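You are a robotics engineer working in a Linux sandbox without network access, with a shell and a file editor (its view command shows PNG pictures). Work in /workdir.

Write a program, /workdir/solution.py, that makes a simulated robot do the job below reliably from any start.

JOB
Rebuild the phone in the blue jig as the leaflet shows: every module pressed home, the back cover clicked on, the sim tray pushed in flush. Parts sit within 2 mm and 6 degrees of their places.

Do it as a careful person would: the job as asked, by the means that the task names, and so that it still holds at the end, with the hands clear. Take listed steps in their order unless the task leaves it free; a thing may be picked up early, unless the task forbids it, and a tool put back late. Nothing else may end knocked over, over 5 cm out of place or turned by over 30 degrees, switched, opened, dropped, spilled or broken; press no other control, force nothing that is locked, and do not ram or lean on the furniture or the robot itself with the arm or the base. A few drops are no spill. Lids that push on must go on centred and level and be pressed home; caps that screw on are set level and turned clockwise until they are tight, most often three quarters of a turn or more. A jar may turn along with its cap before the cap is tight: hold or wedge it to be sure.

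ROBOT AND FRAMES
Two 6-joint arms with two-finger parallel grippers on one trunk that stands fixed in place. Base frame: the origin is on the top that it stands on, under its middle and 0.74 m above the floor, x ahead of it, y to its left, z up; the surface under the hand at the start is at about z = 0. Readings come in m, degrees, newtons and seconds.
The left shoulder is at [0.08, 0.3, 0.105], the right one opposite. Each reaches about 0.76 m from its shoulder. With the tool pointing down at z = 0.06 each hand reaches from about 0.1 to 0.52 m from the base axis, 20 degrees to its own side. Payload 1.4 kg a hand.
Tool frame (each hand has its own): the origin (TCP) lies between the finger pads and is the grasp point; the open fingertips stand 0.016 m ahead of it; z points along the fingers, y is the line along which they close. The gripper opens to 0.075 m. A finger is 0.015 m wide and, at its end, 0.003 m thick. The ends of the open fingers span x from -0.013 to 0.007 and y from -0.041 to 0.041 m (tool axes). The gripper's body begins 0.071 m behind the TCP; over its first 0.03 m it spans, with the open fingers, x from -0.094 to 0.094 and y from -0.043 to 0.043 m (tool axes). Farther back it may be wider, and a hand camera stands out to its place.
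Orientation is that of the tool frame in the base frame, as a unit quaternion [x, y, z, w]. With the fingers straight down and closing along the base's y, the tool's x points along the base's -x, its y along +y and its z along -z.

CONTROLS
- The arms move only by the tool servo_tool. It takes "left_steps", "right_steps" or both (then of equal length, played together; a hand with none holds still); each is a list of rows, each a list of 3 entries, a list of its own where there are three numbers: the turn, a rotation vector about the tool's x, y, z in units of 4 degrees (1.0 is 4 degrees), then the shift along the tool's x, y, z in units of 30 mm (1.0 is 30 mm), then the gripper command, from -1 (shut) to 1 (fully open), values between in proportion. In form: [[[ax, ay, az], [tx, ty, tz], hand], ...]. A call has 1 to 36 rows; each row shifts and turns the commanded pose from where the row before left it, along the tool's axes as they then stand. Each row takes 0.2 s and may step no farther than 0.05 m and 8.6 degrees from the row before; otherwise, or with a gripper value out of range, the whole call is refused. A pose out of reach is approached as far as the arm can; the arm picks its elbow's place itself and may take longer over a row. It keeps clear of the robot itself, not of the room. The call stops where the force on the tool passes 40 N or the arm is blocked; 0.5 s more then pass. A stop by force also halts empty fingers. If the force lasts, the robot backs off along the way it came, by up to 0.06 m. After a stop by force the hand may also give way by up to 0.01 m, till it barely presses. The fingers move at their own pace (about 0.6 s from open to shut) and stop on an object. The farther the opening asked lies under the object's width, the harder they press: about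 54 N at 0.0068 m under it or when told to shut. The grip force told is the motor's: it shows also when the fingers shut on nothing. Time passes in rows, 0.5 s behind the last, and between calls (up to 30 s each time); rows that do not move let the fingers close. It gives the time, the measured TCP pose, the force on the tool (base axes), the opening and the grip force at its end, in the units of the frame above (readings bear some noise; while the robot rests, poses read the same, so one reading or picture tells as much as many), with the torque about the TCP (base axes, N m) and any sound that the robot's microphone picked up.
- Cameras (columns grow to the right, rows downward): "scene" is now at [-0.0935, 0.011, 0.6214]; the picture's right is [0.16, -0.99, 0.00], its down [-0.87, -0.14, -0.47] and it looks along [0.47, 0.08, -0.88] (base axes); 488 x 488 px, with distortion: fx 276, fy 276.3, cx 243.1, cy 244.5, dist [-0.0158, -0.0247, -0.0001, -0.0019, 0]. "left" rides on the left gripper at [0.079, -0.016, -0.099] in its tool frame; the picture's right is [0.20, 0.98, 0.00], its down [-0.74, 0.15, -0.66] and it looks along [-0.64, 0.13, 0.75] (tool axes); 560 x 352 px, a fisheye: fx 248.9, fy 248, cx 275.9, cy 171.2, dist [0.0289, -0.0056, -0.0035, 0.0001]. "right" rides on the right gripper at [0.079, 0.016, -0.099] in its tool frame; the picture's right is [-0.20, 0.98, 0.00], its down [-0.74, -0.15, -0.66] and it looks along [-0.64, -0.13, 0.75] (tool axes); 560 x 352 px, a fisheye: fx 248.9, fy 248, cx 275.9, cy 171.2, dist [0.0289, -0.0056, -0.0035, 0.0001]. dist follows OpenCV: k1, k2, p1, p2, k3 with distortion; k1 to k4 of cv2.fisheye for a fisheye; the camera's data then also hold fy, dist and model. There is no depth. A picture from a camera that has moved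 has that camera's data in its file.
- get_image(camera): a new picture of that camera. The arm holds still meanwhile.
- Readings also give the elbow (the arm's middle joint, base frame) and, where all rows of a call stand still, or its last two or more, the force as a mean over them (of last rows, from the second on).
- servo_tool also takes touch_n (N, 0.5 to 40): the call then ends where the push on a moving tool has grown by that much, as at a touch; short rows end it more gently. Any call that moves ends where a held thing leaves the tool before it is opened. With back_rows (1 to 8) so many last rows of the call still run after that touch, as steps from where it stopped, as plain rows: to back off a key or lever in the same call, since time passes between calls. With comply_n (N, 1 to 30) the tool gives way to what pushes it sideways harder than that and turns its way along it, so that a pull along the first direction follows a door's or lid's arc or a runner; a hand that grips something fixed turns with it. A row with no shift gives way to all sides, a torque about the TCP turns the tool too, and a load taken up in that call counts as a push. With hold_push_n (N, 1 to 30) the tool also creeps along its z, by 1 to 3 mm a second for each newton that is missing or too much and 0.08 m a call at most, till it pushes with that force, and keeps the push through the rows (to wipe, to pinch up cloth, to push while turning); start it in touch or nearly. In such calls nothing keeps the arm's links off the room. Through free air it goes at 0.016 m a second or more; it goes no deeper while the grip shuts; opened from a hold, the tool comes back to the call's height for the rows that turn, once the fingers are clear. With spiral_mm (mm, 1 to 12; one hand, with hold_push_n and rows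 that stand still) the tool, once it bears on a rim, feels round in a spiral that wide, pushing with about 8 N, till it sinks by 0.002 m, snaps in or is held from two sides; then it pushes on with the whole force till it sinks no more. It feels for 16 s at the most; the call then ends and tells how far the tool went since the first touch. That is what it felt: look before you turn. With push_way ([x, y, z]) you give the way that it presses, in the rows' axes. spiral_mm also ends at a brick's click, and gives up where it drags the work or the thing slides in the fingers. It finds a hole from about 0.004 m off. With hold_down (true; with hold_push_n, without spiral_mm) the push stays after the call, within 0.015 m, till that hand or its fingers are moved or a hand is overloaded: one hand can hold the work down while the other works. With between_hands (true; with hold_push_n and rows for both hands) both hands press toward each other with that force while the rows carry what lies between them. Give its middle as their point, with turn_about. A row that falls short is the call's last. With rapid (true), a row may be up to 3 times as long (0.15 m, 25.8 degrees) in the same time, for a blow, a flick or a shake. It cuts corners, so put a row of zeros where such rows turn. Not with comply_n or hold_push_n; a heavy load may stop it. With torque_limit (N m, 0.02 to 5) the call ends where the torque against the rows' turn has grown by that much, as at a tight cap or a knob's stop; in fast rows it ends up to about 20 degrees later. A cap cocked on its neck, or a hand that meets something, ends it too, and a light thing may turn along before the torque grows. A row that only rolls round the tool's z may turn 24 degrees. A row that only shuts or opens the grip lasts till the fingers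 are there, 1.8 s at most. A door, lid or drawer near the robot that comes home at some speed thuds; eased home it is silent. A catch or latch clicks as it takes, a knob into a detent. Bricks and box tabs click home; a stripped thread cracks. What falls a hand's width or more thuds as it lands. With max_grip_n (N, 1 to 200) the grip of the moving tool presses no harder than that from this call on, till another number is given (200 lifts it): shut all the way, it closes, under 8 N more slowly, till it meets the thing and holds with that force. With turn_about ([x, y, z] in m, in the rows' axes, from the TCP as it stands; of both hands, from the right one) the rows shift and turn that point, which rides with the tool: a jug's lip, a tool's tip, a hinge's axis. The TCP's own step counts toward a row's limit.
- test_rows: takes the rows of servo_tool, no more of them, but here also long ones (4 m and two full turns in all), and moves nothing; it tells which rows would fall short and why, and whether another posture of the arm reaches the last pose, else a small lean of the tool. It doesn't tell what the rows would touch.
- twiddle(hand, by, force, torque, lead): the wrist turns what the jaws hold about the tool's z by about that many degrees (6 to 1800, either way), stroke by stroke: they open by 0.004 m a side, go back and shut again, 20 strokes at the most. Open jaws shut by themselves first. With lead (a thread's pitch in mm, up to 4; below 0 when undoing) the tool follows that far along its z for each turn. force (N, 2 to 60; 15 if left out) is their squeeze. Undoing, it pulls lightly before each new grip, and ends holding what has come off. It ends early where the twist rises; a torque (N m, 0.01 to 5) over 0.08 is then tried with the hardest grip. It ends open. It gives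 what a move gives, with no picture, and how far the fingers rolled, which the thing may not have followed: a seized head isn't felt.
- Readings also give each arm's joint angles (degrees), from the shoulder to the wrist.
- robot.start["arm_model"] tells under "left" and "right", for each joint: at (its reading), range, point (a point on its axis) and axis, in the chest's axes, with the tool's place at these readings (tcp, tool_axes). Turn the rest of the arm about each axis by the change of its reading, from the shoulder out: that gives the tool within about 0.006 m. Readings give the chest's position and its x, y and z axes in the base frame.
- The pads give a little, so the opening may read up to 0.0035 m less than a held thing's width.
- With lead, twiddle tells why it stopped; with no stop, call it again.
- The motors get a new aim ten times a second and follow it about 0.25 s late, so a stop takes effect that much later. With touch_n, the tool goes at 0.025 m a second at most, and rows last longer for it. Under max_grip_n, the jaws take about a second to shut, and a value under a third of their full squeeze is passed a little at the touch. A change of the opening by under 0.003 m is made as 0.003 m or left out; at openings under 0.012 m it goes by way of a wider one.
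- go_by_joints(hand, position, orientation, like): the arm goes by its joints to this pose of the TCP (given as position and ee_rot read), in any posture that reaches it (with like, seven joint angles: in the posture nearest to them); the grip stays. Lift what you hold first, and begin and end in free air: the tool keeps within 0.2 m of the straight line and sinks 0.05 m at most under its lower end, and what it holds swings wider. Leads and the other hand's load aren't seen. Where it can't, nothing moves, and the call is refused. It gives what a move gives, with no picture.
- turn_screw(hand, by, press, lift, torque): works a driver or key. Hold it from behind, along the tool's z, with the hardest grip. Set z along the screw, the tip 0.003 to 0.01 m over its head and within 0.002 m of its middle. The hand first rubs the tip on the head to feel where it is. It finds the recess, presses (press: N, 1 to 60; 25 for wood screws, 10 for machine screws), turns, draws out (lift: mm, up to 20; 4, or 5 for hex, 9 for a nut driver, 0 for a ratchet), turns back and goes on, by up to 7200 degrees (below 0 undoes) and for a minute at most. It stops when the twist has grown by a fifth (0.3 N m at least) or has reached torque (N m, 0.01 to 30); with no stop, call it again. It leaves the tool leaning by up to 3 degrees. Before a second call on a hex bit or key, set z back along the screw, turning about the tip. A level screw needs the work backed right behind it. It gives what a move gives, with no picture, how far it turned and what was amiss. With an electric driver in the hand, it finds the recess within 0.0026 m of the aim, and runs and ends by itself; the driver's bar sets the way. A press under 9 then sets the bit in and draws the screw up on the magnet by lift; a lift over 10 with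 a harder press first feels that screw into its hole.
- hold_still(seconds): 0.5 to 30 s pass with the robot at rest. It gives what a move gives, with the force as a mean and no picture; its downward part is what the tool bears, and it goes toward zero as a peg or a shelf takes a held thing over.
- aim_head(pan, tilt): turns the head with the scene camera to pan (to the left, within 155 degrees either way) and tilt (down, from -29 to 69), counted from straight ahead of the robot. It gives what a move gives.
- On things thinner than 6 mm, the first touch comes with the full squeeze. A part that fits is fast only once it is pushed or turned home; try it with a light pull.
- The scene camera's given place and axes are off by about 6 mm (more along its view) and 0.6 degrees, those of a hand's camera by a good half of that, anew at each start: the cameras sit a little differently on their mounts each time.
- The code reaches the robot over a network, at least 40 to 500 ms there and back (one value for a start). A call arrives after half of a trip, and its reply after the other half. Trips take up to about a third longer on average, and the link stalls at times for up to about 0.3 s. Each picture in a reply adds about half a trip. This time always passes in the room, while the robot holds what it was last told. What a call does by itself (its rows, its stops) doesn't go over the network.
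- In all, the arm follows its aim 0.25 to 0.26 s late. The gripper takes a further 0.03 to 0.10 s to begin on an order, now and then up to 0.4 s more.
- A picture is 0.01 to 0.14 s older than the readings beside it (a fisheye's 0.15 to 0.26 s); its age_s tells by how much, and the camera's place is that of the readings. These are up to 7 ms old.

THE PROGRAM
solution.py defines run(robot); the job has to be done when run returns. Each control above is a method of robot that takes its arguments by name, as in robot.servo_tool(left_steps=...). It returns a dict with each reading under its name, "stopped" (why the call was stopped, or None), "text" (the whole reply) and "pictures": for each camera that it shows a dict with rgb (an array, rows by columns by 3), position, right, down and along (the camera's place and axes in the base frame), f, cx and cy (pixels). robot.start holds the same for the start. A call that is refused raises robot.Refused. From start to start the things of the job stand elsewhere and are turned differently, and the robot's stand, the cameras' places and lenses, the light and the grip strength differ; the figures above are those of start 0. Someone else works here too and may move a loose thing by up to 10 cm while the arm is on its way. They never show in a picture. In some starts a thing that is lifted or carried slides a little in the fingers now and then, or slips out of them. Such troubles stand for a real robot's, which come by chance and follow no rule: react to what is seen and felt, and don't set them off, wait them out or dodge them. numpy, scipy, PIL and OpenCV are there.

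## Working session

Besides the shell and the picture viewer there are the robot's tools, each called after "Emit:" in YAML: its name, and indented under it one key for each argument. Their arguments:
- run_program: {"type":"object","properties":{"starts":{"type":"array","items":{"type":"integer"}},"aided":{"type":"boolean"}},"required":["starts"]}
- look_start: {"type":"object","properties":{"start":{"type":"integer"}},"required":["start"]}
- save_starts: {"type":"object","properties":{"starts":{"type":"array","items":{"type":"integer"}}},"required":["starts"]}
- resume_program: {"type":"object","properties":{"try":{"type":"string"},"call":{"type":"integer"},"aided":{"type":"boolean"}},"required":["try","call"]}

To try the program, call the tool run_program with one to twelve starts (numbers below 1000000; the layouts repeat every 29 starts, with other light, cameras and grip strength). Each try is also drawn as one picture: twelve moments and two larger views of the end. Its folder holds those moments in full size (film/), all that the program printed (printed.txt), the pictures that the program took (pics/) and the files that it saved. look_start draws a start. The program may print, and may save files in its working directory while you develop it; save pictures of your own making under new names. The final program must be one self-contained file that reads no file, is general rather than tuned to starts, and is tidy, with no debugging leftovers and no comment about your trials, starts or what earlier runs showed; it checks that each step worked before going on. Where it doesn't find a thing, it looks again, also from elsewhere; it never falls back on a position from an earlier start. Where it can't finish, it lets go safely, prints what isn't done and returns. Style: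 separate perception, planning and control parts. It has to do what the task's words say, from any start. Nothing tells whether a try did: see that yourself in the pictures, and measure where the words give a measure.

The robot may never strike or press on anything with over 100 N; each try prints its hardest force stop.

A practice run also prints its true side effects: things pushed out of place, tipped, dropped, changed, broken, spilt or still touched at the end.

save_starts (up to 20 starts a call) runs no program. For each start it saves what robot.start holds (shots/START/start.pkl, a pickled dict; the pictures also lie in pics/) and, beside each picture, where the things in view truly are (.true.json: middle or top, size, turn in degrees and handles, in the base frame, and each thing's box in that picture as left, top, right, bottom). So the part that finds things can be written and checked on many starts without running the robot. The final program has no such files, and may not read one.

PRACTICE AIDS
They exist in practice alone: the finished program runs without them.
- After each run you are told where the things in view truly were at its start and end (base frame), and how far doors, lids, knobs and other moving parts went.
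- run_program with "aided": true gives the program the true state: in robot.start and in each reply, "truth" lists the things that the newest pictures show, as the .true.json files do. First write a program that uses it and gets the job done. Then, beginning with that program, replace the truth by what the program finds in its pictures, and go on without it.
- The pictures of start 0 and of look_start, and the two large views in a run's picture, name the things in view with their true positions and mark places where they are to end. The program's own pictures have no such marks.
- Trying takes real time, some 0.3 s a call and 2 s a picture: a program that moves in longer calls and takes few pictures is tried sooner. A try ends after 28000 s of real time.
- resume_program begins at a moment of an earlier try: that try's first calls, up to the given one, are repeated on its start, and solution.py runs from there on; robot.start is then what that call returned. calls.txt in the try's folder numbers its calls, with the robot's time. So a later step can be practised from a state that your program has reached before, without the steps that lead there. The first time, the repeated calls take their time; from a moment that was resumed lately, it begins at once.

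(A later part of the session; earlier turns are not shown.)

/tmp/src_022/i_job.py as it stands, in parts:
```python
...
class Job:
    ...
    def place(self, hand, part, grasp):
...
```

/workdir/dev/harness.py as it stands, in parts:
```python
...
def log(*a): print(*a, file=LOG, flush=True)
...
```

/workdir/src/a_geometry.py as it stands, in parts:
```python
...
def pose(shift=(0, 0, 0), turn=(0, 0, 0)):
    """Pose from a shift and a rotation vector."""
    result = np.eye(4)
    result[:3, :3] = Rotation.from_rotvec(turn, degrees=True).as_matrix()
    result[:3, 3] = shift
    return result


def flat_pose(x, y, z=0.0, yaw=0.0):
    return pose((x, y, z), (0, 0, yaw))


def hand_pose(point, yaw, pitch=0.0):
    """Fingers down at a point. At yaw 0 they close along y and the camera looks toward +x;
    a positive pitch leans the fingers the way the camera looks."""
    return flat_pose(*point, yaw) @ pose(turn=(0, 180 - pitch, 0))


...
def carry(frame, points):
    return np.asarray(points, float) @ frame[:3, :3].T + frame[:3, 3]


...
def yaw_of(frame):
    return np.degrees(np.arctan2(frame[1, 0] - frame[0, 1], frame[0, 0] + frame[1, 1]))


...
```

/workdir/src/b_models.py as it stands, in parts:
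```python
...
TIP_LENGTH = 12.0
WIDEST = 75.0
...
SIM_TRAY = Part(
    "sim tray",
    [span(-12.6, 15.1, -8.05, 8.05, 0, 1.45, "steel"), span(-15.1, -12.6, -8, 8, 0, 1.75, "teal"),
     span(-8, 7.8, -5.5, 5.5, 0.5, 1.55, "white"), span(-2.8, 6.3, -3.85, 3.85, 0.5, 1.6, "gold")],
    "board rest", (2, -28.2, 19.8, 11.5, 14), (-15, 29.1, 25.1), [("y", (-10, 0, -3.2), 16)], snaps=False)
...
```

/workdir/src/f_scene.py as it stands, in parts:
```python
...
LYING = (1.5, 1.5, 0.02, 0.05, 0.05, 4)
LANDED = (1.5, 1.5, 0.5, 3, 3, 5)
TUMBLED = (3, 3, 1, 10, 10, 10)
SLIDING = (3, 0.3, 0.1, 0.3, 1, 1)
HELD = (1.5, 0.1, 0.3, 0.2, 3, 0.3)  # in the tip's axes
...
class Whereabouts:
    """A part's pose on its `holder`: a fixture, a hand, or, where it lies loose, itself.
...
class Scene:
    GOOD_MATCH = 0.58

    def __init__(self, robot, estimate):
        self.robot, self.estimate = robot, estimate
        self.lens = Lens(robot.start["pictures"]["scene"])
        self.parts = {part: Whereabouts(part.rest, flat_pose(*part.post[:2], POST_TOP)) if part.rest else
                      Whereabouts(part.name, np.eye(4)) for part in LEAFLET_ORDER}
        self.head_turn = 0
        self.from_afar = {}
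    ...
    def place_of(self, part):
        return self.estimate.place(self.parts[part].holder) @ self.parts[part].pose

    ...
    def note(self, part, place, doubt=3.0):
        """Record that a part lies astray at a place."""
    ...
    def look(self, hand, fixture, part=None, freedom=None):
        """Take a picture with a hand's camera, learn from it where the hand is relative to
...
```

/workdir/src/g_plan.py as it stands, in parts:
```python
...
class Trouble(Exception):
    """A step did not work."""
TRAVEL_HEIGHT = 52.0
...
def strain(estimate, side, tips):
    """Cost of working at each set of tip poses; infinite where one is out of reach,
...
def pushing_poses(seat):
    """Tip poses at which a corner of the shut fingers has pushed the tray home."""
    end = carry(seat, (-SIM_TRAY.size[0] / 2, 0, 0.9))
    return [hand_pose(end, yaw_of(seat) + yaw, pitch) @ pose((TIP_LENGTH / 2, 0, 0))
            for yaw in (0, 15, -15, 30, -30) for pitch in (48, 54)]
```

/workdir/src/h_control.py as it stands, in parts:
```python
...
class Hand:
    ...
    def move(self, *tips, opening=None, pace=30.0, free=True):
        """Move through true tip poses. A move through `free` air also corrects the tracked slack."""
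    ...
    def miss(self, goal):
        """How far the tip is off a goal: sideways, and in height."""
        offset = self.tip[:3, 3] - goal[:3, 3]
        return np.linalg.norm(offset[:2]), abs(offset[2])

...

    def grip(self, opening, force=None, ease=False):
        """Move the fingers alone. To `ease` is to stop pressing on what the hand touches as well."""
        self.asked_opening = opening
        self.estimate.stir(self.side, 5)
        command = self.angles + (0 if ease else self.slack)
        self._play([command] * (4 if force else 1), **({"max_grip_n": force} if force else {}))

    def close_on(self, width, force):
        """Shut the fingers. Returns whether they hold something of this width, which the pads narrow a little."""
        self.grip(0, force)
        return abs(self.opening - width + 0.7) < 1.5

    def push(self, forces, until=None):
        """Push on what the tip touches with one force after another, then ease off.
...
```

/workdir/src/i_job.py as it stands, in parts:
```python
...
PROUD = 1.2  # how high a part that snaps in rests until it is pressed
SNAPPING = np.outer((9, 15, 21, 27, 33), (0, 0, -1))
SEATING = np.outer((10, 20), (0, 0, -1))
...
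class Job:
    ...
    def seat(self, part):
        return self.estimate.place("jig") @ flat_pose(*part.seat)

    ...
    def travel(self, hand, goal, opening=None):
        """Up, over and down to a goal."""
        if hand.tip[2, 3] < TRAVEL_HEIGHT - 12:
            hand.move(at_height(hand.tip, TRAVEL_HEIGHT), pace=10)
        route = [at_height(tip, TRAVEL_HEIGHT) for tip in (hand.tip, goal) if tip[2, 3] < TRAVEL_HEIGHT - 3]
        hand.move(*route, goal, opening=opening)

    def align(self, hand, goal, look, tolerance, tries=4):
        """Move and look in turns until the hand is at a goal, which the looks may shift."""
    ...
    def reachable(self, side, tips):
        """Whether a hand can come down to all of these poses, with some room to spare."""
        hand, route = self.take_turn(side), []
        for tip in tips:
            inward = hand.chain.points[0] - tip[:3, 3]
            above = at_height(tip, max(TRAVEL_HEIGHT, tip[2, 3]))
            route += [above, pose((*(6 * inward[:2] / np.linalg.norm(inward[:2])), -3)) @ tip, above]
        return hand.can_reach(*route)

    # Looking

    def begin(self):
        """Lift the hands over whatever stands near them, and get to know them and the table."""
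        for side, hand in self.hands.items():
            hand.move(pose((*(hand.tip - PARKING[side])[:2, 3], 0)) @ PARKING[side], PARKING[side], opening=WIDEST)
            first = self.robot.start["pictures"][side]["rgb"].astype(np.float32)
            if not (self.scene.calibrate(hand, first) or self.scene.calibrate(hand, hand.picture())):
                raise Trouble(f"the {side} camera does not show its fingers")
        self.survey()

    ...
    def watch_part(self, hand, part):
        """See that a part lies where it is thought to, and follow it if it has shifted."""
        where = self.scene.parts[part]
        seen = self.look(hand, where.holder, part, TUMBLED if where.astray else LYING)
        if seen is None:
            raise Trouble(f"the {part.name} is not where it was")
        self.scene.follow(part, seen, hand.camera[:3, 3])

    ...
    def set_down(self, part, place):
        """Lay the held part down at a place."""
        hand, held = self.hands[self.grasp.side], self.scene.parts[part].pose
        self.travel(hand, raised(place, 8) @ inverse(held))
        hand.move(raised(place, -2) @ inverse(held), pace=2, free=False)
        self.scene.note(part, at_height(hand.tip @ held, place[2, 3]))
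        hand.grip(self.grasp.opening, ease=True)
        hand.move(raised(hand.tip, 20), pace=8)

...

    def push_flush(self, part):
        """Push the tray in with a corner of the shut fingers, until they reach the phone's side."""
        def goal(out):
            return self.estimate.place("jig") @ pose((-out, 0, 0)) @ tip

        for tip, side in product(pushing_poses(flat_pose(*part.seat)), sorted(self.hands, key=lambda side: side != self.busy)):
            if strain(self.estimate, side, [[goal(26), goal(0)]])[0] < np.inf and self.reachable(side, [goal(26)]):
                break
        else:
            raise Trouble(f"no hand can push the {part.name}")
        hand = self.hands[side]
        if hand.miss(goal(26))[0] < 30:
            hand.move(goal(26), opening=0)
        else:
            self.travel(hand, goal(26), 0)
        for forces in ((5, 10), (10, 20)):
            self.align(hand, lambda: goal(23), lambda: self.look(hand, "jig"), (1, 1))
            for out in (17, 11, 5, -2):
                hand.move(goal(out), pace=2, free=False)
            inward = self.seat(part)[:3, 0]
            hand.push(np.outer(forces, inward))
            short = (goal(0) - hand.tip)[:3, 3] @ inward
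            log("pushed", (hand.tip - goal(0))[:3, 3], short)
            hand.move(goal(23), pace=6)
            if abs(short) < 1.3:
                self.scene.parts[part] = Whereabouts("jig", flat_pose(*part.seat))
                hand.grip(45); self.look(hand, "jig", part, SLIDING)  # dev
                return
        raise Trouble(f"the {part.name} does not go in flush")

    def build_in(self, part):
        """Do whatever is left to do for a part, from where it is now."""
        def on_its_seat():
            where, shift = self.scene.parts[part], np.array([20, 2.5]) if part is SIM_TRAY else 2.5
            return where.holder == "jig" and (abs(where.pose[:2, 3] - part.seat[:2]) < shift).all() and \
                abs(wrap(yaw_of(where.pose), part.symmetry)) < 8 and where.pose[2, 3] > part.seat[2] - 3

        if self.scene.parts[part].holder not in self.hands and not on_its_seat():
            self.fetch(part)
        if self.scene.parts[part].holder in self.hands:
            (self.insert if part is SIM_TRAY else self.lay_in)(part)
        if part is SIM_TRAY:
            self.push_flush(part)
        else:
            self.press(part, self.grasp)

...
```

```bash
cd /workdir && cat src/g_plan.py dev/harness.py dev/exp12.py
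```

```text
# ----------------------------------------------------------------------------
# Planning: which hand takes a part, and how.
# ----------------------------------------------------------------------------

class Trouble(Exception):
    """A step did not work."""


TRAVEL_HEIGHT = 52.0
SEARCH_HEIGHT = 80.0
LEAST_ROOM = 3.0
LEAST_OVERLAP = 1.4
LETTING_GO = 4.0
PARKING = {"left": hand_pose((245, 330, 145), 0, 15), "right": hand_pose((245, -330, 145), 0, 15)}


@dataclass
class Grasp:
    """A hand, which of a part's grips it uses, its tip's pose in the part's frame, the part's width
    between the fingers, how much higher they could hold it, and their opening as they come down."""
    side: str
    kind: int
    pose: np.ndarray
    width: float
    spare: float
    cost: float
    opening: float = WIDEST


def leaning_pose(point, yaw, pitch):
    """Tip pose whose lower corner is at the point's height."""
    return raised(hand_pose(point, yaw, pitch), 0.4 * TIP_LENGTH * abs(np.sin(np.radians(pitch))))


def headroom(relief, tip, narrowest, widest):
    """How far a tip pose must be raised for the fingers to clear the relief at these openings."""
    points = []
    for height in (0, 1, 2, 4, 7, 11, 16, 22, 30):
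        along = np.arange(TIP_LENGTH / 2, -TIP_LENGTH / 2 - 0.9 * height - 0.1, -0.75)
        across = np.arange(narrowest / 2 + 0.3, widest / 2 + 3.5 + 0.19 * height, 0.5)
        points.append(np.stack(np.meshgrid(along, np.r_[across, -across], -height), -1).reshape(-1, 3))
    points = carry(tip, np.vstack(points))
    return float((relief(points) - points[:, 2]).max())


def strain(estimate, side, tips):
    """Cost of working at each set of tip poses; infinite where one is out of reach,
    at its own height or at that of travel."""
    tips = np.array([[[tip, at_height(tip, max(TRAVEL_HEIGHT, tip[2, 3]))] for tip in row] for row in tips])
    angles = estimate.angles(side, tips)
    room = estimate.chains[side].room(angles).min((1, 2))
    stretch = np.nan_to_num(np.clip(85 - angles[..., 2], 0, None)).max((1, 2))
    return np.where(room < LEAST_ROOM, np.inf, 0.15 * stretch + np.clip(8 - room, 0, None))


def grasps(estimate, part, places):
    """The ways to hold a part at all of these places, best first."""
    yaws, pitches = {"y": (0, 180), "x": (90, -90)}, (0, 5, -5, 10, -10, 15, -15, 20, -20)
    if part is SIM_TRAY:
        yaws, pitches = {"y": (0,)}, (30, 25, 35, 20, 15)
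    ways = []
    for rank, (axis, point, width) in enumerate(part.grips):
        flank = np.add(point, np.multiply((1, 0, 0) if axis == "x" else (0, 1, 0), width / 2 - 0.4))
        spare = part.height(flank) - point[2] - LEAST_OVERLAP
        ways += [(rank, leaning_pose(point, yaw, pitch), width, spare, 10 * rank + 0.8 * abs(pitch - pitches[0]))
                 for yaw in yaws[axis] for pitch in pitches]
    found = []
    for side in estimate.chains:
        costs = strain(estimate, side, [[place @ way[1] for place in places] for way in ways])
        found += [Grasp(side, *way[:4], way[4] + cost) for way, cost in zip(ways, costs) if cost < np.inf]
    return sorted(found, key=lambda grasp: grasp.cost)


def with_room(grasp, place, relief):
    """A grasp raised and narrowed until the fingers clear what is around the part; None if they cannot."""
    options = []
    for gap, handicap in ((8 + 0.1 * grasp.width, 0), (LETTING_GO, 0.5)):
        opening = min(grasp.width + gap, WIDEST)
        lift = max(headroom(relief, place @ grasp.pose, grasp.width, opening), 0)
        options.append((lift + handicap, lift, opening))
    _, lift, opening = min(options)
    if lift > grasp.spare:
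        return None
    return replace(grasp, pose=raised(grasp.pose, lift), spare=grasp.spare - lift, opening=opening)


def viewpoints(estimate, centre):
    """Hands and tip poses from which to search around a place, the easiest and most different first."""
    found = []
    for yaw in range(-180, 180, 45):
        tips = [flat_pose(*centre[:2], 0, yaw) @ hand_pose((-back, 0, SEARCH_HEIGHT), 0, pitch)
                for back, pitch in ((10, -20), (35, -10), (60, 0), (110, 0))]
        options = [(cost + 3 * rank, side, rank) for side in estimate.chains
                   for rank, cost in enumerate(strain(estimate, side, [[tip] for tip in tips]))]
        cost, side, rank = min(options)
        if cost < np.inf:
            found.append((cost + 10 * (yaw % 90 > 0), side, tips[rank]))
    return [entry[1:] for entry in sorted(found, key=lambda entry: entry[0])]


def stopovers(estimate, part, here, seat, clearance):
    """Free places on the table to set a part down and take it anew, best first."""
    outline = np.array([(x, y, 0) for x in np.linspace(-0.5, 0.5, 5) for y in np.linspace(-0.5, 0.5, 9)]) * part.size
    shifts = sorted(np.mgrid[-300:301:15, -300:301:15].reshape(2, -1).T, key=np.linalg.norm)
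    found = []
    for turn in (45, -45, 75, -75, 110, -110, 0):
        places = [flat_pose(*(here[:2, 3] + shift), 0, yaw_of(here) + turn) for shift in shifts]
        room = clearance(np.array([carry(place, outline) for place in places])).min(1)
        for place in [place for place, free in zip(places, room) if free > 20][:60:6]:
            legs = [grasps(estimate, part, ends) for ends in ((here, place), (place, seat))]
            if all(legs):
                found.append((legs[0][0].cost + legs[1][0].cost + 0.05 * np.linalg.norm(place[:2, 3] - here[:2, 3]), place))
    return [place for _, place in sorted(found, key=lambda entry: entry[0])]


def pressing_pose(tip, point, solids):
    """A tip pose, moved so that the lowest spot of the shut fingers bears on the solids over a point."""
    spot = (*point[:2], surface(solids, np.array([point[:2]], float))[0])
    corner = 0.4 * TIP_LENGTH * np.sign(tip[2, 0].round(1)) * tip[:3, 0]
    return pose(spot + corner - tip[:3, 3]) @ tip


def pushing_poses(seat):
    """Tip poses at which a corner of the shut fingers has pushed the tray home."""
    end = carry(seat, (-SIM_TRAY.size[0] / 2, 0, 0.9))
    return [hand_pose(end, yaw_of(seat) + yaw, pitch) @ pose((TIP_LENGTH / 2, 0, 0))
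            for yaw in (0, 15, -15, 30, -30) for pitch in (48, 54)]


import pickle, time, os
np.set_printoptions(suppress=True, linewidth=220, precision=2)
LOG = open('log.txt', 'w')
def log(*a): print(*a, file=LOG, flush=True)
JOB = []
RESUME = open('/workdir/dev/resume.txt').read().split() if os.path.exists('/workdir/dev/resume.txt') else []
class Spy:
    def __init__(s, robot):
        s.r = robot; s.start = robot.start; s.Refused = robot.Refused; s.n = 0; s.pics = 0; s.rec = []; s.truth = robot.start.get('truth'); s.looks = {}; s.states = {}; s.saved = None
        if RESUME:
            d = pickle.load(open('/workdir/runs/%s/states.pkl' % RESUME[0], 'rb')); s.n = int(RESUME[1]); s.start = d['start']; s.saved = d['states'][s.n]; s.pics = s.saved['pics']
    def __getattr__(s, name):
        def call(**k):
            t = time.time(); r = getattr(s.r, name)(**k); s.n += 1
            if r.get('truth'): s.truth = r['truth']
            s.rec.append((name, k, {a: b for a, b in r.items()}))
            if name == 'get_image': s.pics += 1; log('   #%d picture %d %s' % (s.n, s.pics, k['camera'])); return r
            if name == 'test_rows': log('   #%d test' % s.n, r['text'][:150].replace('\n', ' ')); return r
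            h = 'left' if 'left_steps' in k or k.get('hand') == 'left' else 'right'
            extra = [l[:110] for l in r['text'].split('\n') if not l.startswith(('clock', 'left_', 'right_', 'chest', 'head', 'left joints', 'right joints'))]
            log('   #%d %s %s rows %d %s t=%.1f F=%s op=%.1f gf=%s' % (s.n, name[:5], h, len(k.get(h + '_steps', [])), {a: b for a, b in k.items() if not a.endswith('_steps')} or '', r['clock'], r[h + '_force'], r[h + '_opening'] * 1000, r[h + '_grip_force']), 'NOTE %s' % extra if extra else '')
            return r
        return call
    def save(s):
        pickle.dump(dict(start=s.start, rec=s.rec, looks=s.looks, first_pic=s.saved['pics'] if s.saved else 0), open('rec.pkl', 'wb'))
        pickle.dump(dict(start=s.start, states=s.states), open('states.pkl', 'wb'))
def snap(scene, hand, name, focus=None, k=3):
    image, bodies = scene.last
    w = window_of(hand.lens, [focus or bodies[0]], 25 if focus else 8)
    if min(p.stop - p.start for p in w) < 8: return
    s = Comparison(hand.lens, image, bodies, w)
    im = np.hstack([((a.clip(0, 255) / 255) ** 0.7 * 255)[::-1, ::-1, ::-1] for a in (s.seen, s.model)]).astype(np.uint8)
    cv2.imwrite(name + '.png', cv2.resize(im, None, fx=k, fy=k, interpolation=cv2.INTER_CUBIC))
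def true_of(robot, name):
    for t in robot.truth or []:
        if name in t['name'] and 'centre' in t: return np.array(t['centre']) * 1000, (t['yaw'] + 270) % 360 - 180, t['tilt'], np.array(t['foot_top_z']) * 1000
real_run = run
def run(robot):
    robot = Spy(robot)
    try: main(robot)
    finally:
        if JOB: robot.states[robot.n] = state_of(JOB[0], robot); log('== @%d end' % robot.n)
        robot.save()
def state_of(job, robot):
    return pickle.loads(pickle.dumps(dict(pics=robot.pics, state=job.estimate.state, cov=job.estimate.covariance, busy=job.busy, grasp=job.grasp and vars(job.grasp), taken_from=job.taken_from, afar=job.scene.from_afar, head=job.scene.head_turn,
        hands={k: {a: b for a, b in vars(h).items() if a not in ('robot', 'estimate', 'chain', 'lens')} for k, h in job.hands.items()},
        parts={p.name: vars(w) for p, w in job.scene.parts.items()})))
def restore(job, robot):
    d = robot.saved
    if not d: return False
    n = len(d['state']); job.estimate.state[:n] = d['state']; job.estimate.covariance[:n, :n] = d['cov']; job.busy = (d['busy'] or [None])[0] if isinstance(d['busy'], list) else d['busy']
    if d.get('grasp'): job.grasp = Grasp(**d['grasp'])
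    job.taken_from = d.get('taken_from'); job.scene.from_afar = d.get('afar', {}); job.scene.head_turn = d.get('head', 0)
    for k, h in d['hands'].items(): vars(job.hands[k]).update(h)
    job.scene.parts.update({p: Whereabouts(**d['parts'][p.name]) for p in LEAFLET_ORDER if p.name in d['parts']})
    return True
def instrument(job, robot, snaps=True):
    JOB.append(job); S = job.scene; E = job.estimate; old = S.look
    def look(hand, fixture, part=None, freedom=None, **k):
        t = time.time(); before = hand.tip; r = old(hand, fixture, part, freedom, **k)
        a = S.last[1][0]; b = S.last[1][2] if len(S.last[1]) > 2 else None
        msg = 'L%d %s m%.2f s%.1f jump %s tip %s' % (robot.pics, fixture[:3], a.match, getattr(E, 'surprise', -1), (hand.tip - before)[:3, 3].round(1), (inverse(E.place(fixture)) @ hand.tip)[:3, 3].round(1))
        if b is not None and b.covariance is not None:
            ref = flat_pose(*part.seat) if fixture == 'jig' else flat_pose(*part.post[:2], POST_TOP) if part.post else np.eye(4)
            msg += ' | m%.2f e%.2f px%d rel %s' % (b.match, b.evidence, b.pixels, twist_of(inverse(a.pose @ ref) @ b.pose).round(1))
        tr = true_of(robot, part.name) if part is not None and robot.truth else None
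        if tr: msg += ' TRUE %s %.0f tilt %s' % (tr[0], tr[1], tr[2])
        log(msg)
        robot.looks[robot.pics] = dict(side=hand.side, fixture=fixture, part=part and part.name, call=robot.n, anchor=a.pose, subject=None if b is None else b.pose, mount=hand.mount, opening=hand.opening, parts={p.name: dict(vars(w)) for p, w in S.parts.items()}, truth=robot.truth, angles=hand.angles, tip=hand.tip, place=E.place(fixture))
        if snaps and (b is not None or part is not None): snap(S, hand, 'L%03d' % robot.pics, b or a, 3 if b else 2)
        return r
    S.look = look
    for name in [n for n in vars(Job) if not n.startswith('_') and n not in ('seat', 'travel', 'align', 'take_turn', 'look', 'reachable', 'watch_load', 'watch_part', 'mend', 'build_in') and callable(vars(Job)[n])]:
        def wrapped(*a, _f=getattr(job, name), _n=name, **k):
            robot.states[robot.n] = state_of(job, robot)
            log('== @%d' % robot.n, _n, *[getattr(x, 'name', None) or (x.side + ' yaw %.0f pitch %.0f' % (yaw_of(x.pose @ pose(turn=(0, 180, 0))), -np.degrees(np.arcsin(x.pose[2, 0]))) + ' cost %.1f' % x.cost if isinstance(x, Grasp) else '') for x in a], 'wall %.0f' % (time.time() - T0)); return _f(*a, **k)
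        setattr(job, name, wrapped)
T0 = time.time()
def main(robot):
    job = Job(robot); instrument(job, robot); restored = restore(job, robot)
    first = LEAFLET_ORDER.index(next(p for p in LEAFLET_ORDER if p.name.startswith(RESUME[2].replace('_', ' ')))) if len(RESUME) > 2 else 0
    last = LEAFLET_ORDER.index(next(p for p in LEAFLET_ORDER if p.name.startswith(RESUME[3].replace('_', ' ')))) if len(RESUME) > 3 else 12
    try:
        restored or job.begin()
        for i, part in list(enumerate(LEAFLET_ORDER))[first:last + 1]:
            job.fit_in(part)
            job.mend(LEAFLET_ORDER[:i + 1])
            log('RESULT', part.name, true_of(robot, part.name), true_of(robot, 'phone frame'))
    except (Trouble, robot.Refused) as t:
        log('STOPPED', t); print('STOPPED', t)
    job.retire()
```

```bash
cd /workdir && cp -r src dev/src_0400 && python - <<'EOF'
import re
def sub(path, old, new):
    s = open(path).read(); assert s.count(old) == 1, (path, old, s.count(old)); open(path, 'w').write(s.replace(old, new))
sub('src/h_control.py', '''    def grip(self, opening, force=None, ease=False):
        """Move the fingers alone. To `ease` is to stop pressing on what the hand touches as well."""''',
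'''    def grip(self, opening, force=None, ease=0.0):
        """Move the fingers alone. The arm gives up a share `ease` of its slack, so as not to creep or press on."""''')
sub('src/h_control.py', 'self.angles + (0 if ease else self.slack)', 'self.angles + (1 - ease) * self.slack')
sub('src/h_control.py', 'self.grip(0, force)', 'self.grip(0, force, ease=0.7)')
sub('src/i_job.py', 'ease=True', 'ease=1')
sub('src/f_scene.py', 'GOOD_MATCH = 0.58', 'GOOD_MATCH = 0.53')
sub('src/f_scene.py', 'TUMBLED = (3, 3, 1, 10, 10, 10)\n', 'ASTRAY = (3, 3, 1, 2, 2, 8)\nTUMBLED = (3, 3, 1, 10, 10, 10)\n')
sub('src/i_job.py', 'TUMBLED if where.astray else LYING', 'ASTRAY if where.astray else LYING')
sub('src/g_plan.py', '''    end = carry(seat, (-SIM_TRAY.size[0] / 2, 0, 0.9))
    return [hand_pose(end, yaw_of(seat) + yaw, pitch) @ pose((TIP_LENGTH / 2, 0, 0))
            for yaw in (0, 15, -15, 30, -30) for pitch in (48, 54)]
''', '''    end = carry(seat, (-SIM_TRAY.size[0] / 2, 0, -0.5))
    return [hand_pose(end, yaw_of(seat) + yaw, pitch) @ pose((TIP_LENGTH / 2, 0, 0))
            for yaw in (0, 15, -15, 30, -30) for pitch in (48, 54)]


def overlooking_poses(seat):
    """Tip poses from which the camera looks down on the tray's outer end."""
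    end = carry(seat, (-SIM_TRAY.size[0] / 2, 0, 0))
    return [hand_pose((*end[:2], TRAVEL_HEIGHT), yaw_of(seat) + yaw, pitch)
            for pitch in (0, 15) for yaw in (0, 25, -25, 50, -50)]
''')
s = open('src/i_job.py').read()
a, b = s.index('    def push_flush'), s.index('    def build_in')
s = s[:a] + '''    def protrusion(self, part):
        """How far the tray is seen to stick out of its slot."""
        hand, tip = self.first_reachable(overlooking_poses(flat_pose(*part.seat)))
        self.travel(hand, self.estimate.place("jig") @ tip, WIDEST)
        for out in (0, 5, 11, 18):
            self.scene.parts[part] = Whereabouts("jig", flat_pose(*part.seat) @ pose((-out, 0, 0)))
            seen = self.look(hand, "jig", part, SLIDING)
            if seen is not None:
                return part.seat[0] - seen[0, 3]
        self.scene.note(part, self.scene.place_of(part))
        raise Trouble(f"the {part.name} is not in its slot")

    def push_flush(self, part):
        """Push the tray in with a corner of the shut fingers, until it is seen to be flush."""
        for height, force in ((0, 10), (-1, 16), (1, 16), (0, 24)):
            hand, tip = self.first_reachable(pushing_poses(flat_pose(*part.seat)))

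            def goal(out):
                return self.estimate.place("jig") @ pose((-out, 0, height)) @ tip

            if hand.miss(goal(26))[0] < 30 and hand.miss(goal(26))[1] < 15:
                hand.move(goal(26), opening=0)
            else:
                self.travel(hand, goal(26), 0)
            self.align(hand, lambda: goal(23), lambda: self.look(hand, "jig"), (1, 1))
            for out in (17, 11, 5, -2):
                hand.move(goal(out), pace=2, free=False)
            hand.push(np.outer((force / 2, force), self.seat(part)[:3, 0]))
            log("pushed", (hand.tip - goal(0))[:3, 3])
            hand.move(goal(15), pace=6)
            if self.protrusion(part) < FLUSH:
                return
        raise Trouble(f"the {part.name} does not go in flush")

''' + s[b:]
s = s.replace('''    # Looking

''', '''    def first_reachable(self, tips):
        """The first of some poses in the jig's frame that a hand can work at, and that hand."""
        for tip, side in product(tips, sorted(self.hands, key=lambda side: side != self.busy)):
            goal = self.estimate.place("jig") @ tip
            if strain(self.estimate, side, [[goal, goal @ pose((20, 0, -20))]])[0] < np.inf and self.reachable(side, [goal]):
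                return self.hands[side], tip
        raise Trouble("no hand gets at the phone from that side")

    # Looking

''')
s = s.replace('SNAPPING = np.outer', 'FLUSH = 0.6\nSNAPPING = np.outer')
open('src/i_job.py', 'w').write(s)
EOF
grep -n "== @" runs/024_start30/log.txt | tail -8; grep -n "== @" runs/024_start39/log.txt | tail -5; grep -n "== @" runs/024_start43/log.txt | tail -5;  grep -n "== @" runs/024_start36/log.txt | tail -12
```

```text
889:== @539 fit_in sim tray wall 1249
890:== @539 fetch sim tray wall 1249
891:== @539 choose sim tray  wall 1249
893:== @540 pick sim tray left yaw 0 pitch 30 cost 0.0 wall 1250
906:== @548 insert sim tray wall 1270
942:== @572 push_flush sim tray wall 1319
966:== @590 retire wall 1359
969:== @592 end
971:== @566 pick sim tray left yaw 0 pitch 30 cost 0.0 wall 1327
990:== @580 insert sim tray wall 1354
1108:== @659 push_flush sim tray wall 1500
1130:== @675 retire wall 1533
1133:== @677 end
829:== @503 pick sim tray left yaw 0 pitch 30 cost 0.0 wall 1098
844:== @513 insert sim tray wall 1117
884:== @538 push_flush sim tray wall 1168
909:== @557 retire wall 1207
912:== @559 end
1041:== @656 find sim tray  wall 1420
1073:== @679 recover sim tray wall 1514
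1074:== @679 survey wall 1514
1080:== @681 find sim tray  wall 1520
1112:== @704 recover sim tray wall 1609
1113:== @704 survey wall 1609
1119:== @706 find sim tray  wall 1615
1151:== @729 recover sim tray wall 1704
1152:== @729 survey wall 1704
1158:== @731 find sim tray  wall 1710
1191:== @754 retire wall 1791
1193:== @755 end
```

```bash
cd /workdir && python - <<'EOF'
s = open('src/i_job.py').read()
a, b = s.index('    def first_reachable'), s.index('    # Looking')
s = s[:a] + '''    def first_reachable(self, tips):
        """The first of some poses in the jig's frame that a hand can come up to from the slot's side, and that hand."""
        for tip, side in product(tips, sorted(self.hands, key=lambda side: side != self.busy)):
            route = [self.estimate.place("jig") @ pose((-out, 0, 0)) @ tip for out in (RUN_UP, 0)]
            if strain(self.estimate, side, [route])[0] < np.inf and self.reachable(side, route[:1]):
                return self.hands[side], tip
        raise Trouble("no hand gets at the phone from the slot's side")

''' + s[b:]
s = s.replace('''            if hand.miss(goal(26))[0] < 30 and hand.miss(goal(26))[1] < 15:
                hand.move(goal(26), opening=0)
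            else:
                self.travel(hand, goal(26), 0)
            self.align(hand, lambda: goal(23), lambda''', '''            if np.less(hand.miss(goal(RUN_UP)), (30, 15)).all():
                hand.move(goal(RUN_UP), opening=0)
            else:
                self.travel(hand, goal(RUN_UP), 0)
            self.align(hand, lambda: goal(RUN_UP - 3), lambda''')
s = s.replace('FLUSH = 0.6\n', 'RUN_UP = 26.0\nFLUSH = 0.6\n')
open('src/i_job.py', 'w').write(s)
EOF
sed -n 990,1110p runs/024_start39/log.txt | cut -c1-200 | grep -v "picture"
```

```text
== @580 insert sim tray wall 1354
   #581 servo left rows 4  t=726.5 F=[0.5, -0.3, -0.5] op=15.1 gf=14.6 
   #582 servo left rows 7  t=728.6 F=[0.5, 0.8, 0.1] op=15.1 gf=14.6 
L148 jig m0.66 s2.7 jump [-1.   0.4  0.1] tip [-70.5  30.9  25.9] | m0.86 e0.79 px462 rel [-44.9   1.8   1.9   0.    0.   -0.4] TRUE [260.  50.  27.] -1 tilt 2
drift [-1.52 -0.06  0.49] [-0.15 -0.78  0.12]
   #584 servo left rows 3  t=730.4 F=[-1.3, 3.2, 0.2] op=15.1 gf=14.7 
   #585 servo left rows 2  t=731.5 F=[-0.4, 0.9, -1.1] op=15.1 gf=14.7 
   #586 servo left rows 2  t=732.5 F=[0.5, 0.1, -1.0] op=15.1 gf=14.9 
   #587 servo left rows 2  t=733.6 F=[-0.1, -0.1, 0.2] op=15.1 gf=15.2 
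   #588 servo left rows 2  t=734.6 F=[-0.3, 0.2, -0.3] op=15.1 gf=14.4 
   #589 servo left rows 2  t=735.7 F=[-0.2, 0.7, 0.1] op=15.1 gf=14.6 
   #590 servo left rows 2  t=736.8 F=[-0.5, 0.8, -0.3] op=15.1 gf=14.6 
   #591 servo left rows 2  t=737.9 F=[-0.6, 1.3, -0.3] op=15.1 gf=14.4 
L149 jig m0.65 s0.7 jump [ 0.2  0.1 -0.1] tip [-59.5  29.6  25.1] | m0.77 e0.64 px451 rel [-33.7   0.4   0.8   0.3   1.   -0. ] TRUE [271.  49.  26.] 0 tilt 3
drift [-1.39 -0.04  0.46] [-0.1   0.75  0.15]
   #593 servo left rows 3  t=739.7 F=[-0.9, 0.1, -0.2] op=15.1 gf=14.9 
insert 2 [-0.17 -0.88  0.26]
   #594 servo left rows 3  t=741.0 F=[-1.7, 0.2, -1.1] op=15.1 gf=14.9 
insert -1 [-2.61 -0.48  0.03]
   #595 servo left rows 4  t=742.5 F=[-1.7, -0.2, 0.3] op=15.1 gf=14.1 
insert -4 [-5.1  -0.17 -0.2 ]
   #596 servo left rows 5  t=744.1 F=[-3.3, -0.6, 0.4] op=15.1 gf=14.3 
insert -7 [-8.16  0.24 -0.61]
   #597 servo left rows 2  t=745.2 F=[-0.1, 0.0, -0.4] op=15.1 gf=14.7 
   #598 servo left rows 2  t=746.3 F=[0.2, 1.3, -0.1] op=15.1 gf=14.6 
   #599 servo left rows 2  t=747.3 F=[-0.4, -1.8, 1.5] op=15.1 gf=14.8 
   #600 servo left rows 2  t=748.4 F=[0.5, -1.0, -0.4] op=15.1 gf=14.1 
   #601 servo left rows 2  t=749.5 F=[-0.4, 0.2, -1.0] op=15.1 gf=14.2 
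   #602 servo left rows 2  t=750.5 F=[-0.5, 1.5, -0.9] op=15.1 gf=14.5 
L150 jig m0.66 s0.3 jump [-0.1 -0.1  0.1] tip [-59.6  29.2  26.1] | m0.76 e0.82 px454 rel [-34.2   0.    1.9   0.2   0.6  -0.3] TRUE [270.  49.  27.] -1 tilt 3
drift [-1.19 -0.02  0.19] [-0.1   0.59  0.08]
   #604 servo left rows 3  t=752.4 F=[-1.0, 1.4, 0.0] op=15.1 gf=14.5 
insert 2 [-0.26 -0.09  1.15]
   #605 servo left rows 3  t=753.7 F=[-1.9, 0.4, -0.4] op=15.1 gf=14.9 
insert -1 [-2.68  0.47  0.8 ]
   #606 servo left rows 4  t=755.1 F=[-2.1, 1.1, 0.7] op=15.1 gf=14.3 
insert -4 [-4.18  1.14 -0.7 ]
   #607 servo left rows 5  t=756.8 F=[-0.5, 0.3, -1.3] op=15.1 gf=14.9 
insert -7 [-7.03  0.73 -0.22]
   #608 servo left rows 2  t=757.9 F=[0.8, -0.9, 0.5] op=15.1 gf=14.6 
   #609 servo left rows 2  t=758.9 F=[0.8, -1.0, -0.2] op=15.1 gf=15.3 
   #610 servo left rows 2  t=760.0 F=[2.0, -1.2, -0.5] op=15.1 gf=14.8 
   #611 servo left rows 2  t=761.0 F=[-0.3, 1.1, 0.2] op=15.1 gf=14.7 
   #612 servo left rows 2  t=762.1 F=[-0.7, 2.4, -0.9] op=15.1 gf=14.3 
   #613 servo left rows 2  t=763.2 F=[-0.4, 0.0, -0.9] op=15.1 gf=14.1 
   #614 servo left rows 2  t=764.2 F=[1.4, -1.3, 0.2] op=15.1 gf=15.0 
   #615 servo left rows 2  t=765.3 F=[-0.1, -0.5, 0.5] op=15.1 gf=15.0 
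L151 jig m0.66 s0.5 jump [-0.1  0.   0.1] tip [-59.1  29.3  25.4] | m0.76 e0.79 px453 rel [-33.6   0.2   1.4   0.1   0.4   0.2] TRUE [271.  49.  27.] 0 tilt 2
drift [-1.21 -0.02  0.09] [-0.05  0.4  -0.02]
   #617 servo left rows 2  t=767.0 F=[1.7, -0.1, -0.2] op=15.1 gf=14.7 
   #618 servo left rows 2  t=768.0 F=[-1.0, 3.8, -1.9] op=15.1 gf=14.9 
   #619 servo left rows 2  t=769.1 F=[-1.3, 0.1, -0.8] op=15.1 gf=14.6 
   #620 servo left rows 2  t=770.1 F=[0.9, 0.2, -1.4] op=15.1 gf=14.1 
   #621 servo left rows 2  t=771.2 F=[0.4, -0.3, 0.0] op=15.1 gf=14.4 
   #622 servo left rows 2  t=772.3 F=[0.3, -0.7, 1.2] op=15.1 gf=15.3 
   #623 servo left rows 2  t=773.3 F=[0.0, -0.8, 1.2] op=15.1 gf=14.2 
   #624 servo left rows 2  t=774.4 F=[0.2, -1.7, 0.1] op=15.1 gf=14.2 
L152 jig m0.65 s0.6 jump [-0.4  0.3 -0.1] tip [-60.2  28.8  24.7] | m0.73 e0.52 px449 rel [-35.1  -0.3   0.6   0.1   1.2  -0. ] TRUE [270.  48.  26.] 0 tilt 2
drift [-0.91 -0.01 -0.13] [-0.08  1.03 -0.05]
   #626 servo left rows 2  t=776.1 F=[-0.3, 0.5, 0.0] op=15.1 gf=14.9 
   #627 servo left rows 2  t=777.1 F=[0.5, 0.5, 0.5] op=15.1 gf=15.0 
   #628 servo left rows 2  t=778.2 F=[-0.2, -0.4, 0.3] op=15.1 gf=15.2 
L153 jig m0.66 s0.7 jump [ 0.2 -0.1 -0. ] tip [-59.3  28.8  24.5] | m0.72 e0.55 px451 rel [-34.1  -0.4   0.4  -0.    0.8  -0.1] TRUE [271.  48.  26.] 0 tilt 2
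drift [-1.06 -0.02 -0.06] [-0.09  0.68 -0.03]
   #630 servo left rows 3  t=780.0 F=[-0.8, 0.4, -0.2] op=15.1 gf=15.2 
insert 2 [-1.23  0.63 -0.87]
   #631 servo left rows 4  t=781.6 F=[-1.3, -1.3, 2.6] op=15.1 gf=15.0 
insert -1 [-1.73  0.84 -0.98]
   #632 servo left rows 4  t=783.1 F=[-1.6, 0.1, -0.4] op=15.1 gf=14.5 
insert -4 [-3.37  1.23 -0.76]
   #633 servo left rows 5  t=784.7 F=[-1.2, 1.7, -0.4] op=15.1 gf=14.5 
insert -7 [-3.71  1.46 -1.07]
   #634 servo left rows 3  t=786.0 F=[0.8, -1.3, -0.4] op=15.1 gf=14.6 
   #635 servo left rows 2  t=787.0 F=[1.0, -0.6, 0.0] op=15.1 gf=14.9 
   #636 servo left rows 2  t=788.1 F=[0.4, -2.7, 0.1] op=15.1 gf=14.1 
   #637 servo left rows 2  t=789.2 F=[0.7, -0.6, -0.3] op=15.1 gf=14.7 
   #638 servo left rows 2  t=790.2 F=[0.6, -0.2, -1.1] op=15.1 gf=14.8 
   #639 servo left rows 2  t=791.3 F=[-1.1, 0.7, -0.6] op=15.1 gf=14.8 
   #640 servo left rows 2  t=792.4 F=[0.0, -0.1, -0.1] op=15.1 gf=14.4 
   #641 servo left rows 2  t=793.4 F=[-0.5, 0.5, -0.2] op=15.1 gf=14.0 
L154 jig m0.66 s0.3 jump [0.1 0.1 0.1] tip [-59.7  29.8  26.1] | m0.78 e0.85 px459 rel [-33.9   0.6   2.1   0.5  -0.3   0.1] TRUE [270.  49.  28.] 0 tilt 2
drift [-1.58 -0.03  0.23] [-0.08 -0.41  0.01]
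   #643 servo left rows 2  t=795.2 F=[1.2, -1.5, 0.4] op=15.1 gf=14.9 
   #644 servo left rows 2  t=796.2 F=[-0.4, -0.9, -0.5] op=15.1 gf=14.8 
   #645 servo left rows 2  t=797.3 F=[-0.6, 0.6, 0.5] op=15.1 gf=14.2 
L155 jig m0.65 s0.4 jump [-0.   0.2  0.1] tip [-59.4  29.   27.7] | m0.90 e0.83 px477 rel [-33.   -0.1   3.8  -0.1  -2.5  -0. ] TRUE [271.  48.  29.] 0 tilt 2
drift [-2.17 -0.04  0.4 ] [-0.05 -2.4   0.04]
L156 jig m0.65 s0.2 jump [-0.  0. -0.] tip [-59.4  29.   27.7] | m0.90 e0.84 px477 rel [-33.1  -0.1   3.8  -0.1  -2.4  -0. ] TRUE [271.  48.  29.] 0 tilt 2
drift [-2.1  -0.04  0.33] [-0.06 -2.34  0.02]
ADOPT
   #648 servo left rows 2  t=799.6 F=[-0.7, 0.8, -0.3] op=15.1 gf=14.3 
   #649 servo left rows 2  t=800.7 F=[-2.0, 1.0, -0.7] op=15.1 gf=15.0 
   #650 servo left rows 2  t=801.8 F=[-0.6, 1.6, -0.9] op=15.1 gf=14.7 
L157 jig m0.68 s1.2 jump [0.2 0.2 0. ] tip [-61.4  29.4  27.3] | m0.85 e0.77 px470 rel [-34.7   0.3   2.9   0.1   0.2   0.1] TRUE [269.  49.  28.] 0 tilt 1
drift [-0.23 -0.01  0.23] [-0.06  0.71  0.13]
   #652 servo left rows 3  t=803.6 F=[-0.8, 1.1, -0.3] op=15.1 gf=13.9 
insert 2 [-0.18 -0.22  1.88]
   #653 servo left rows 3  t=804.9 F=[-1.0, 3.3, -0.1] op=15.1 gf=14.7 
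insert -1 [-1.08  0.89  1.55]
   #654 servo left rows 4  t=806.3 F=[-1.8, 1.3, -0.4] op=15.1 gf=15.0 
insert -4 [-1.87  0.76  0.71]
   #655 servo left rows 4  t=807.8 F=[-0.6, 1.5, -1.2] op=15.1 gf=14.3 
insert -7 [-1.77  0.85  0.93]
   #656 servo left rows 5  t=809.5 F=[-1.1, 1.8, 0.9] op=15.1 gf=14.4 
   #657 servo left rows 1  t=810.5 F=[0.5, -0.2, 0.8] op=20.3 gf=0.0 
   #658 servo left rows 6  t=812.4 F=[-0.5, -0.1, -0.2] op=20.3 gf=0.1 
L158 jig m0.68 s1.3 jump [-0.5  0.1 -0.2] tip [-68.5  27.1  24.2] | m0.86 e0.66 px473 rel [-19.1  -0.4  -0.   -0.   -0.3   0. ] TRUE [285.  48.  25.] 0 tilt 3
== @659 push_flush sim tray wall 1500
   #660 test every row is in reach
   #661 servo left rows 4  t=814.6 F=[-0.6, 2.1, -1.3] op=0.0 gf=40.5 
```

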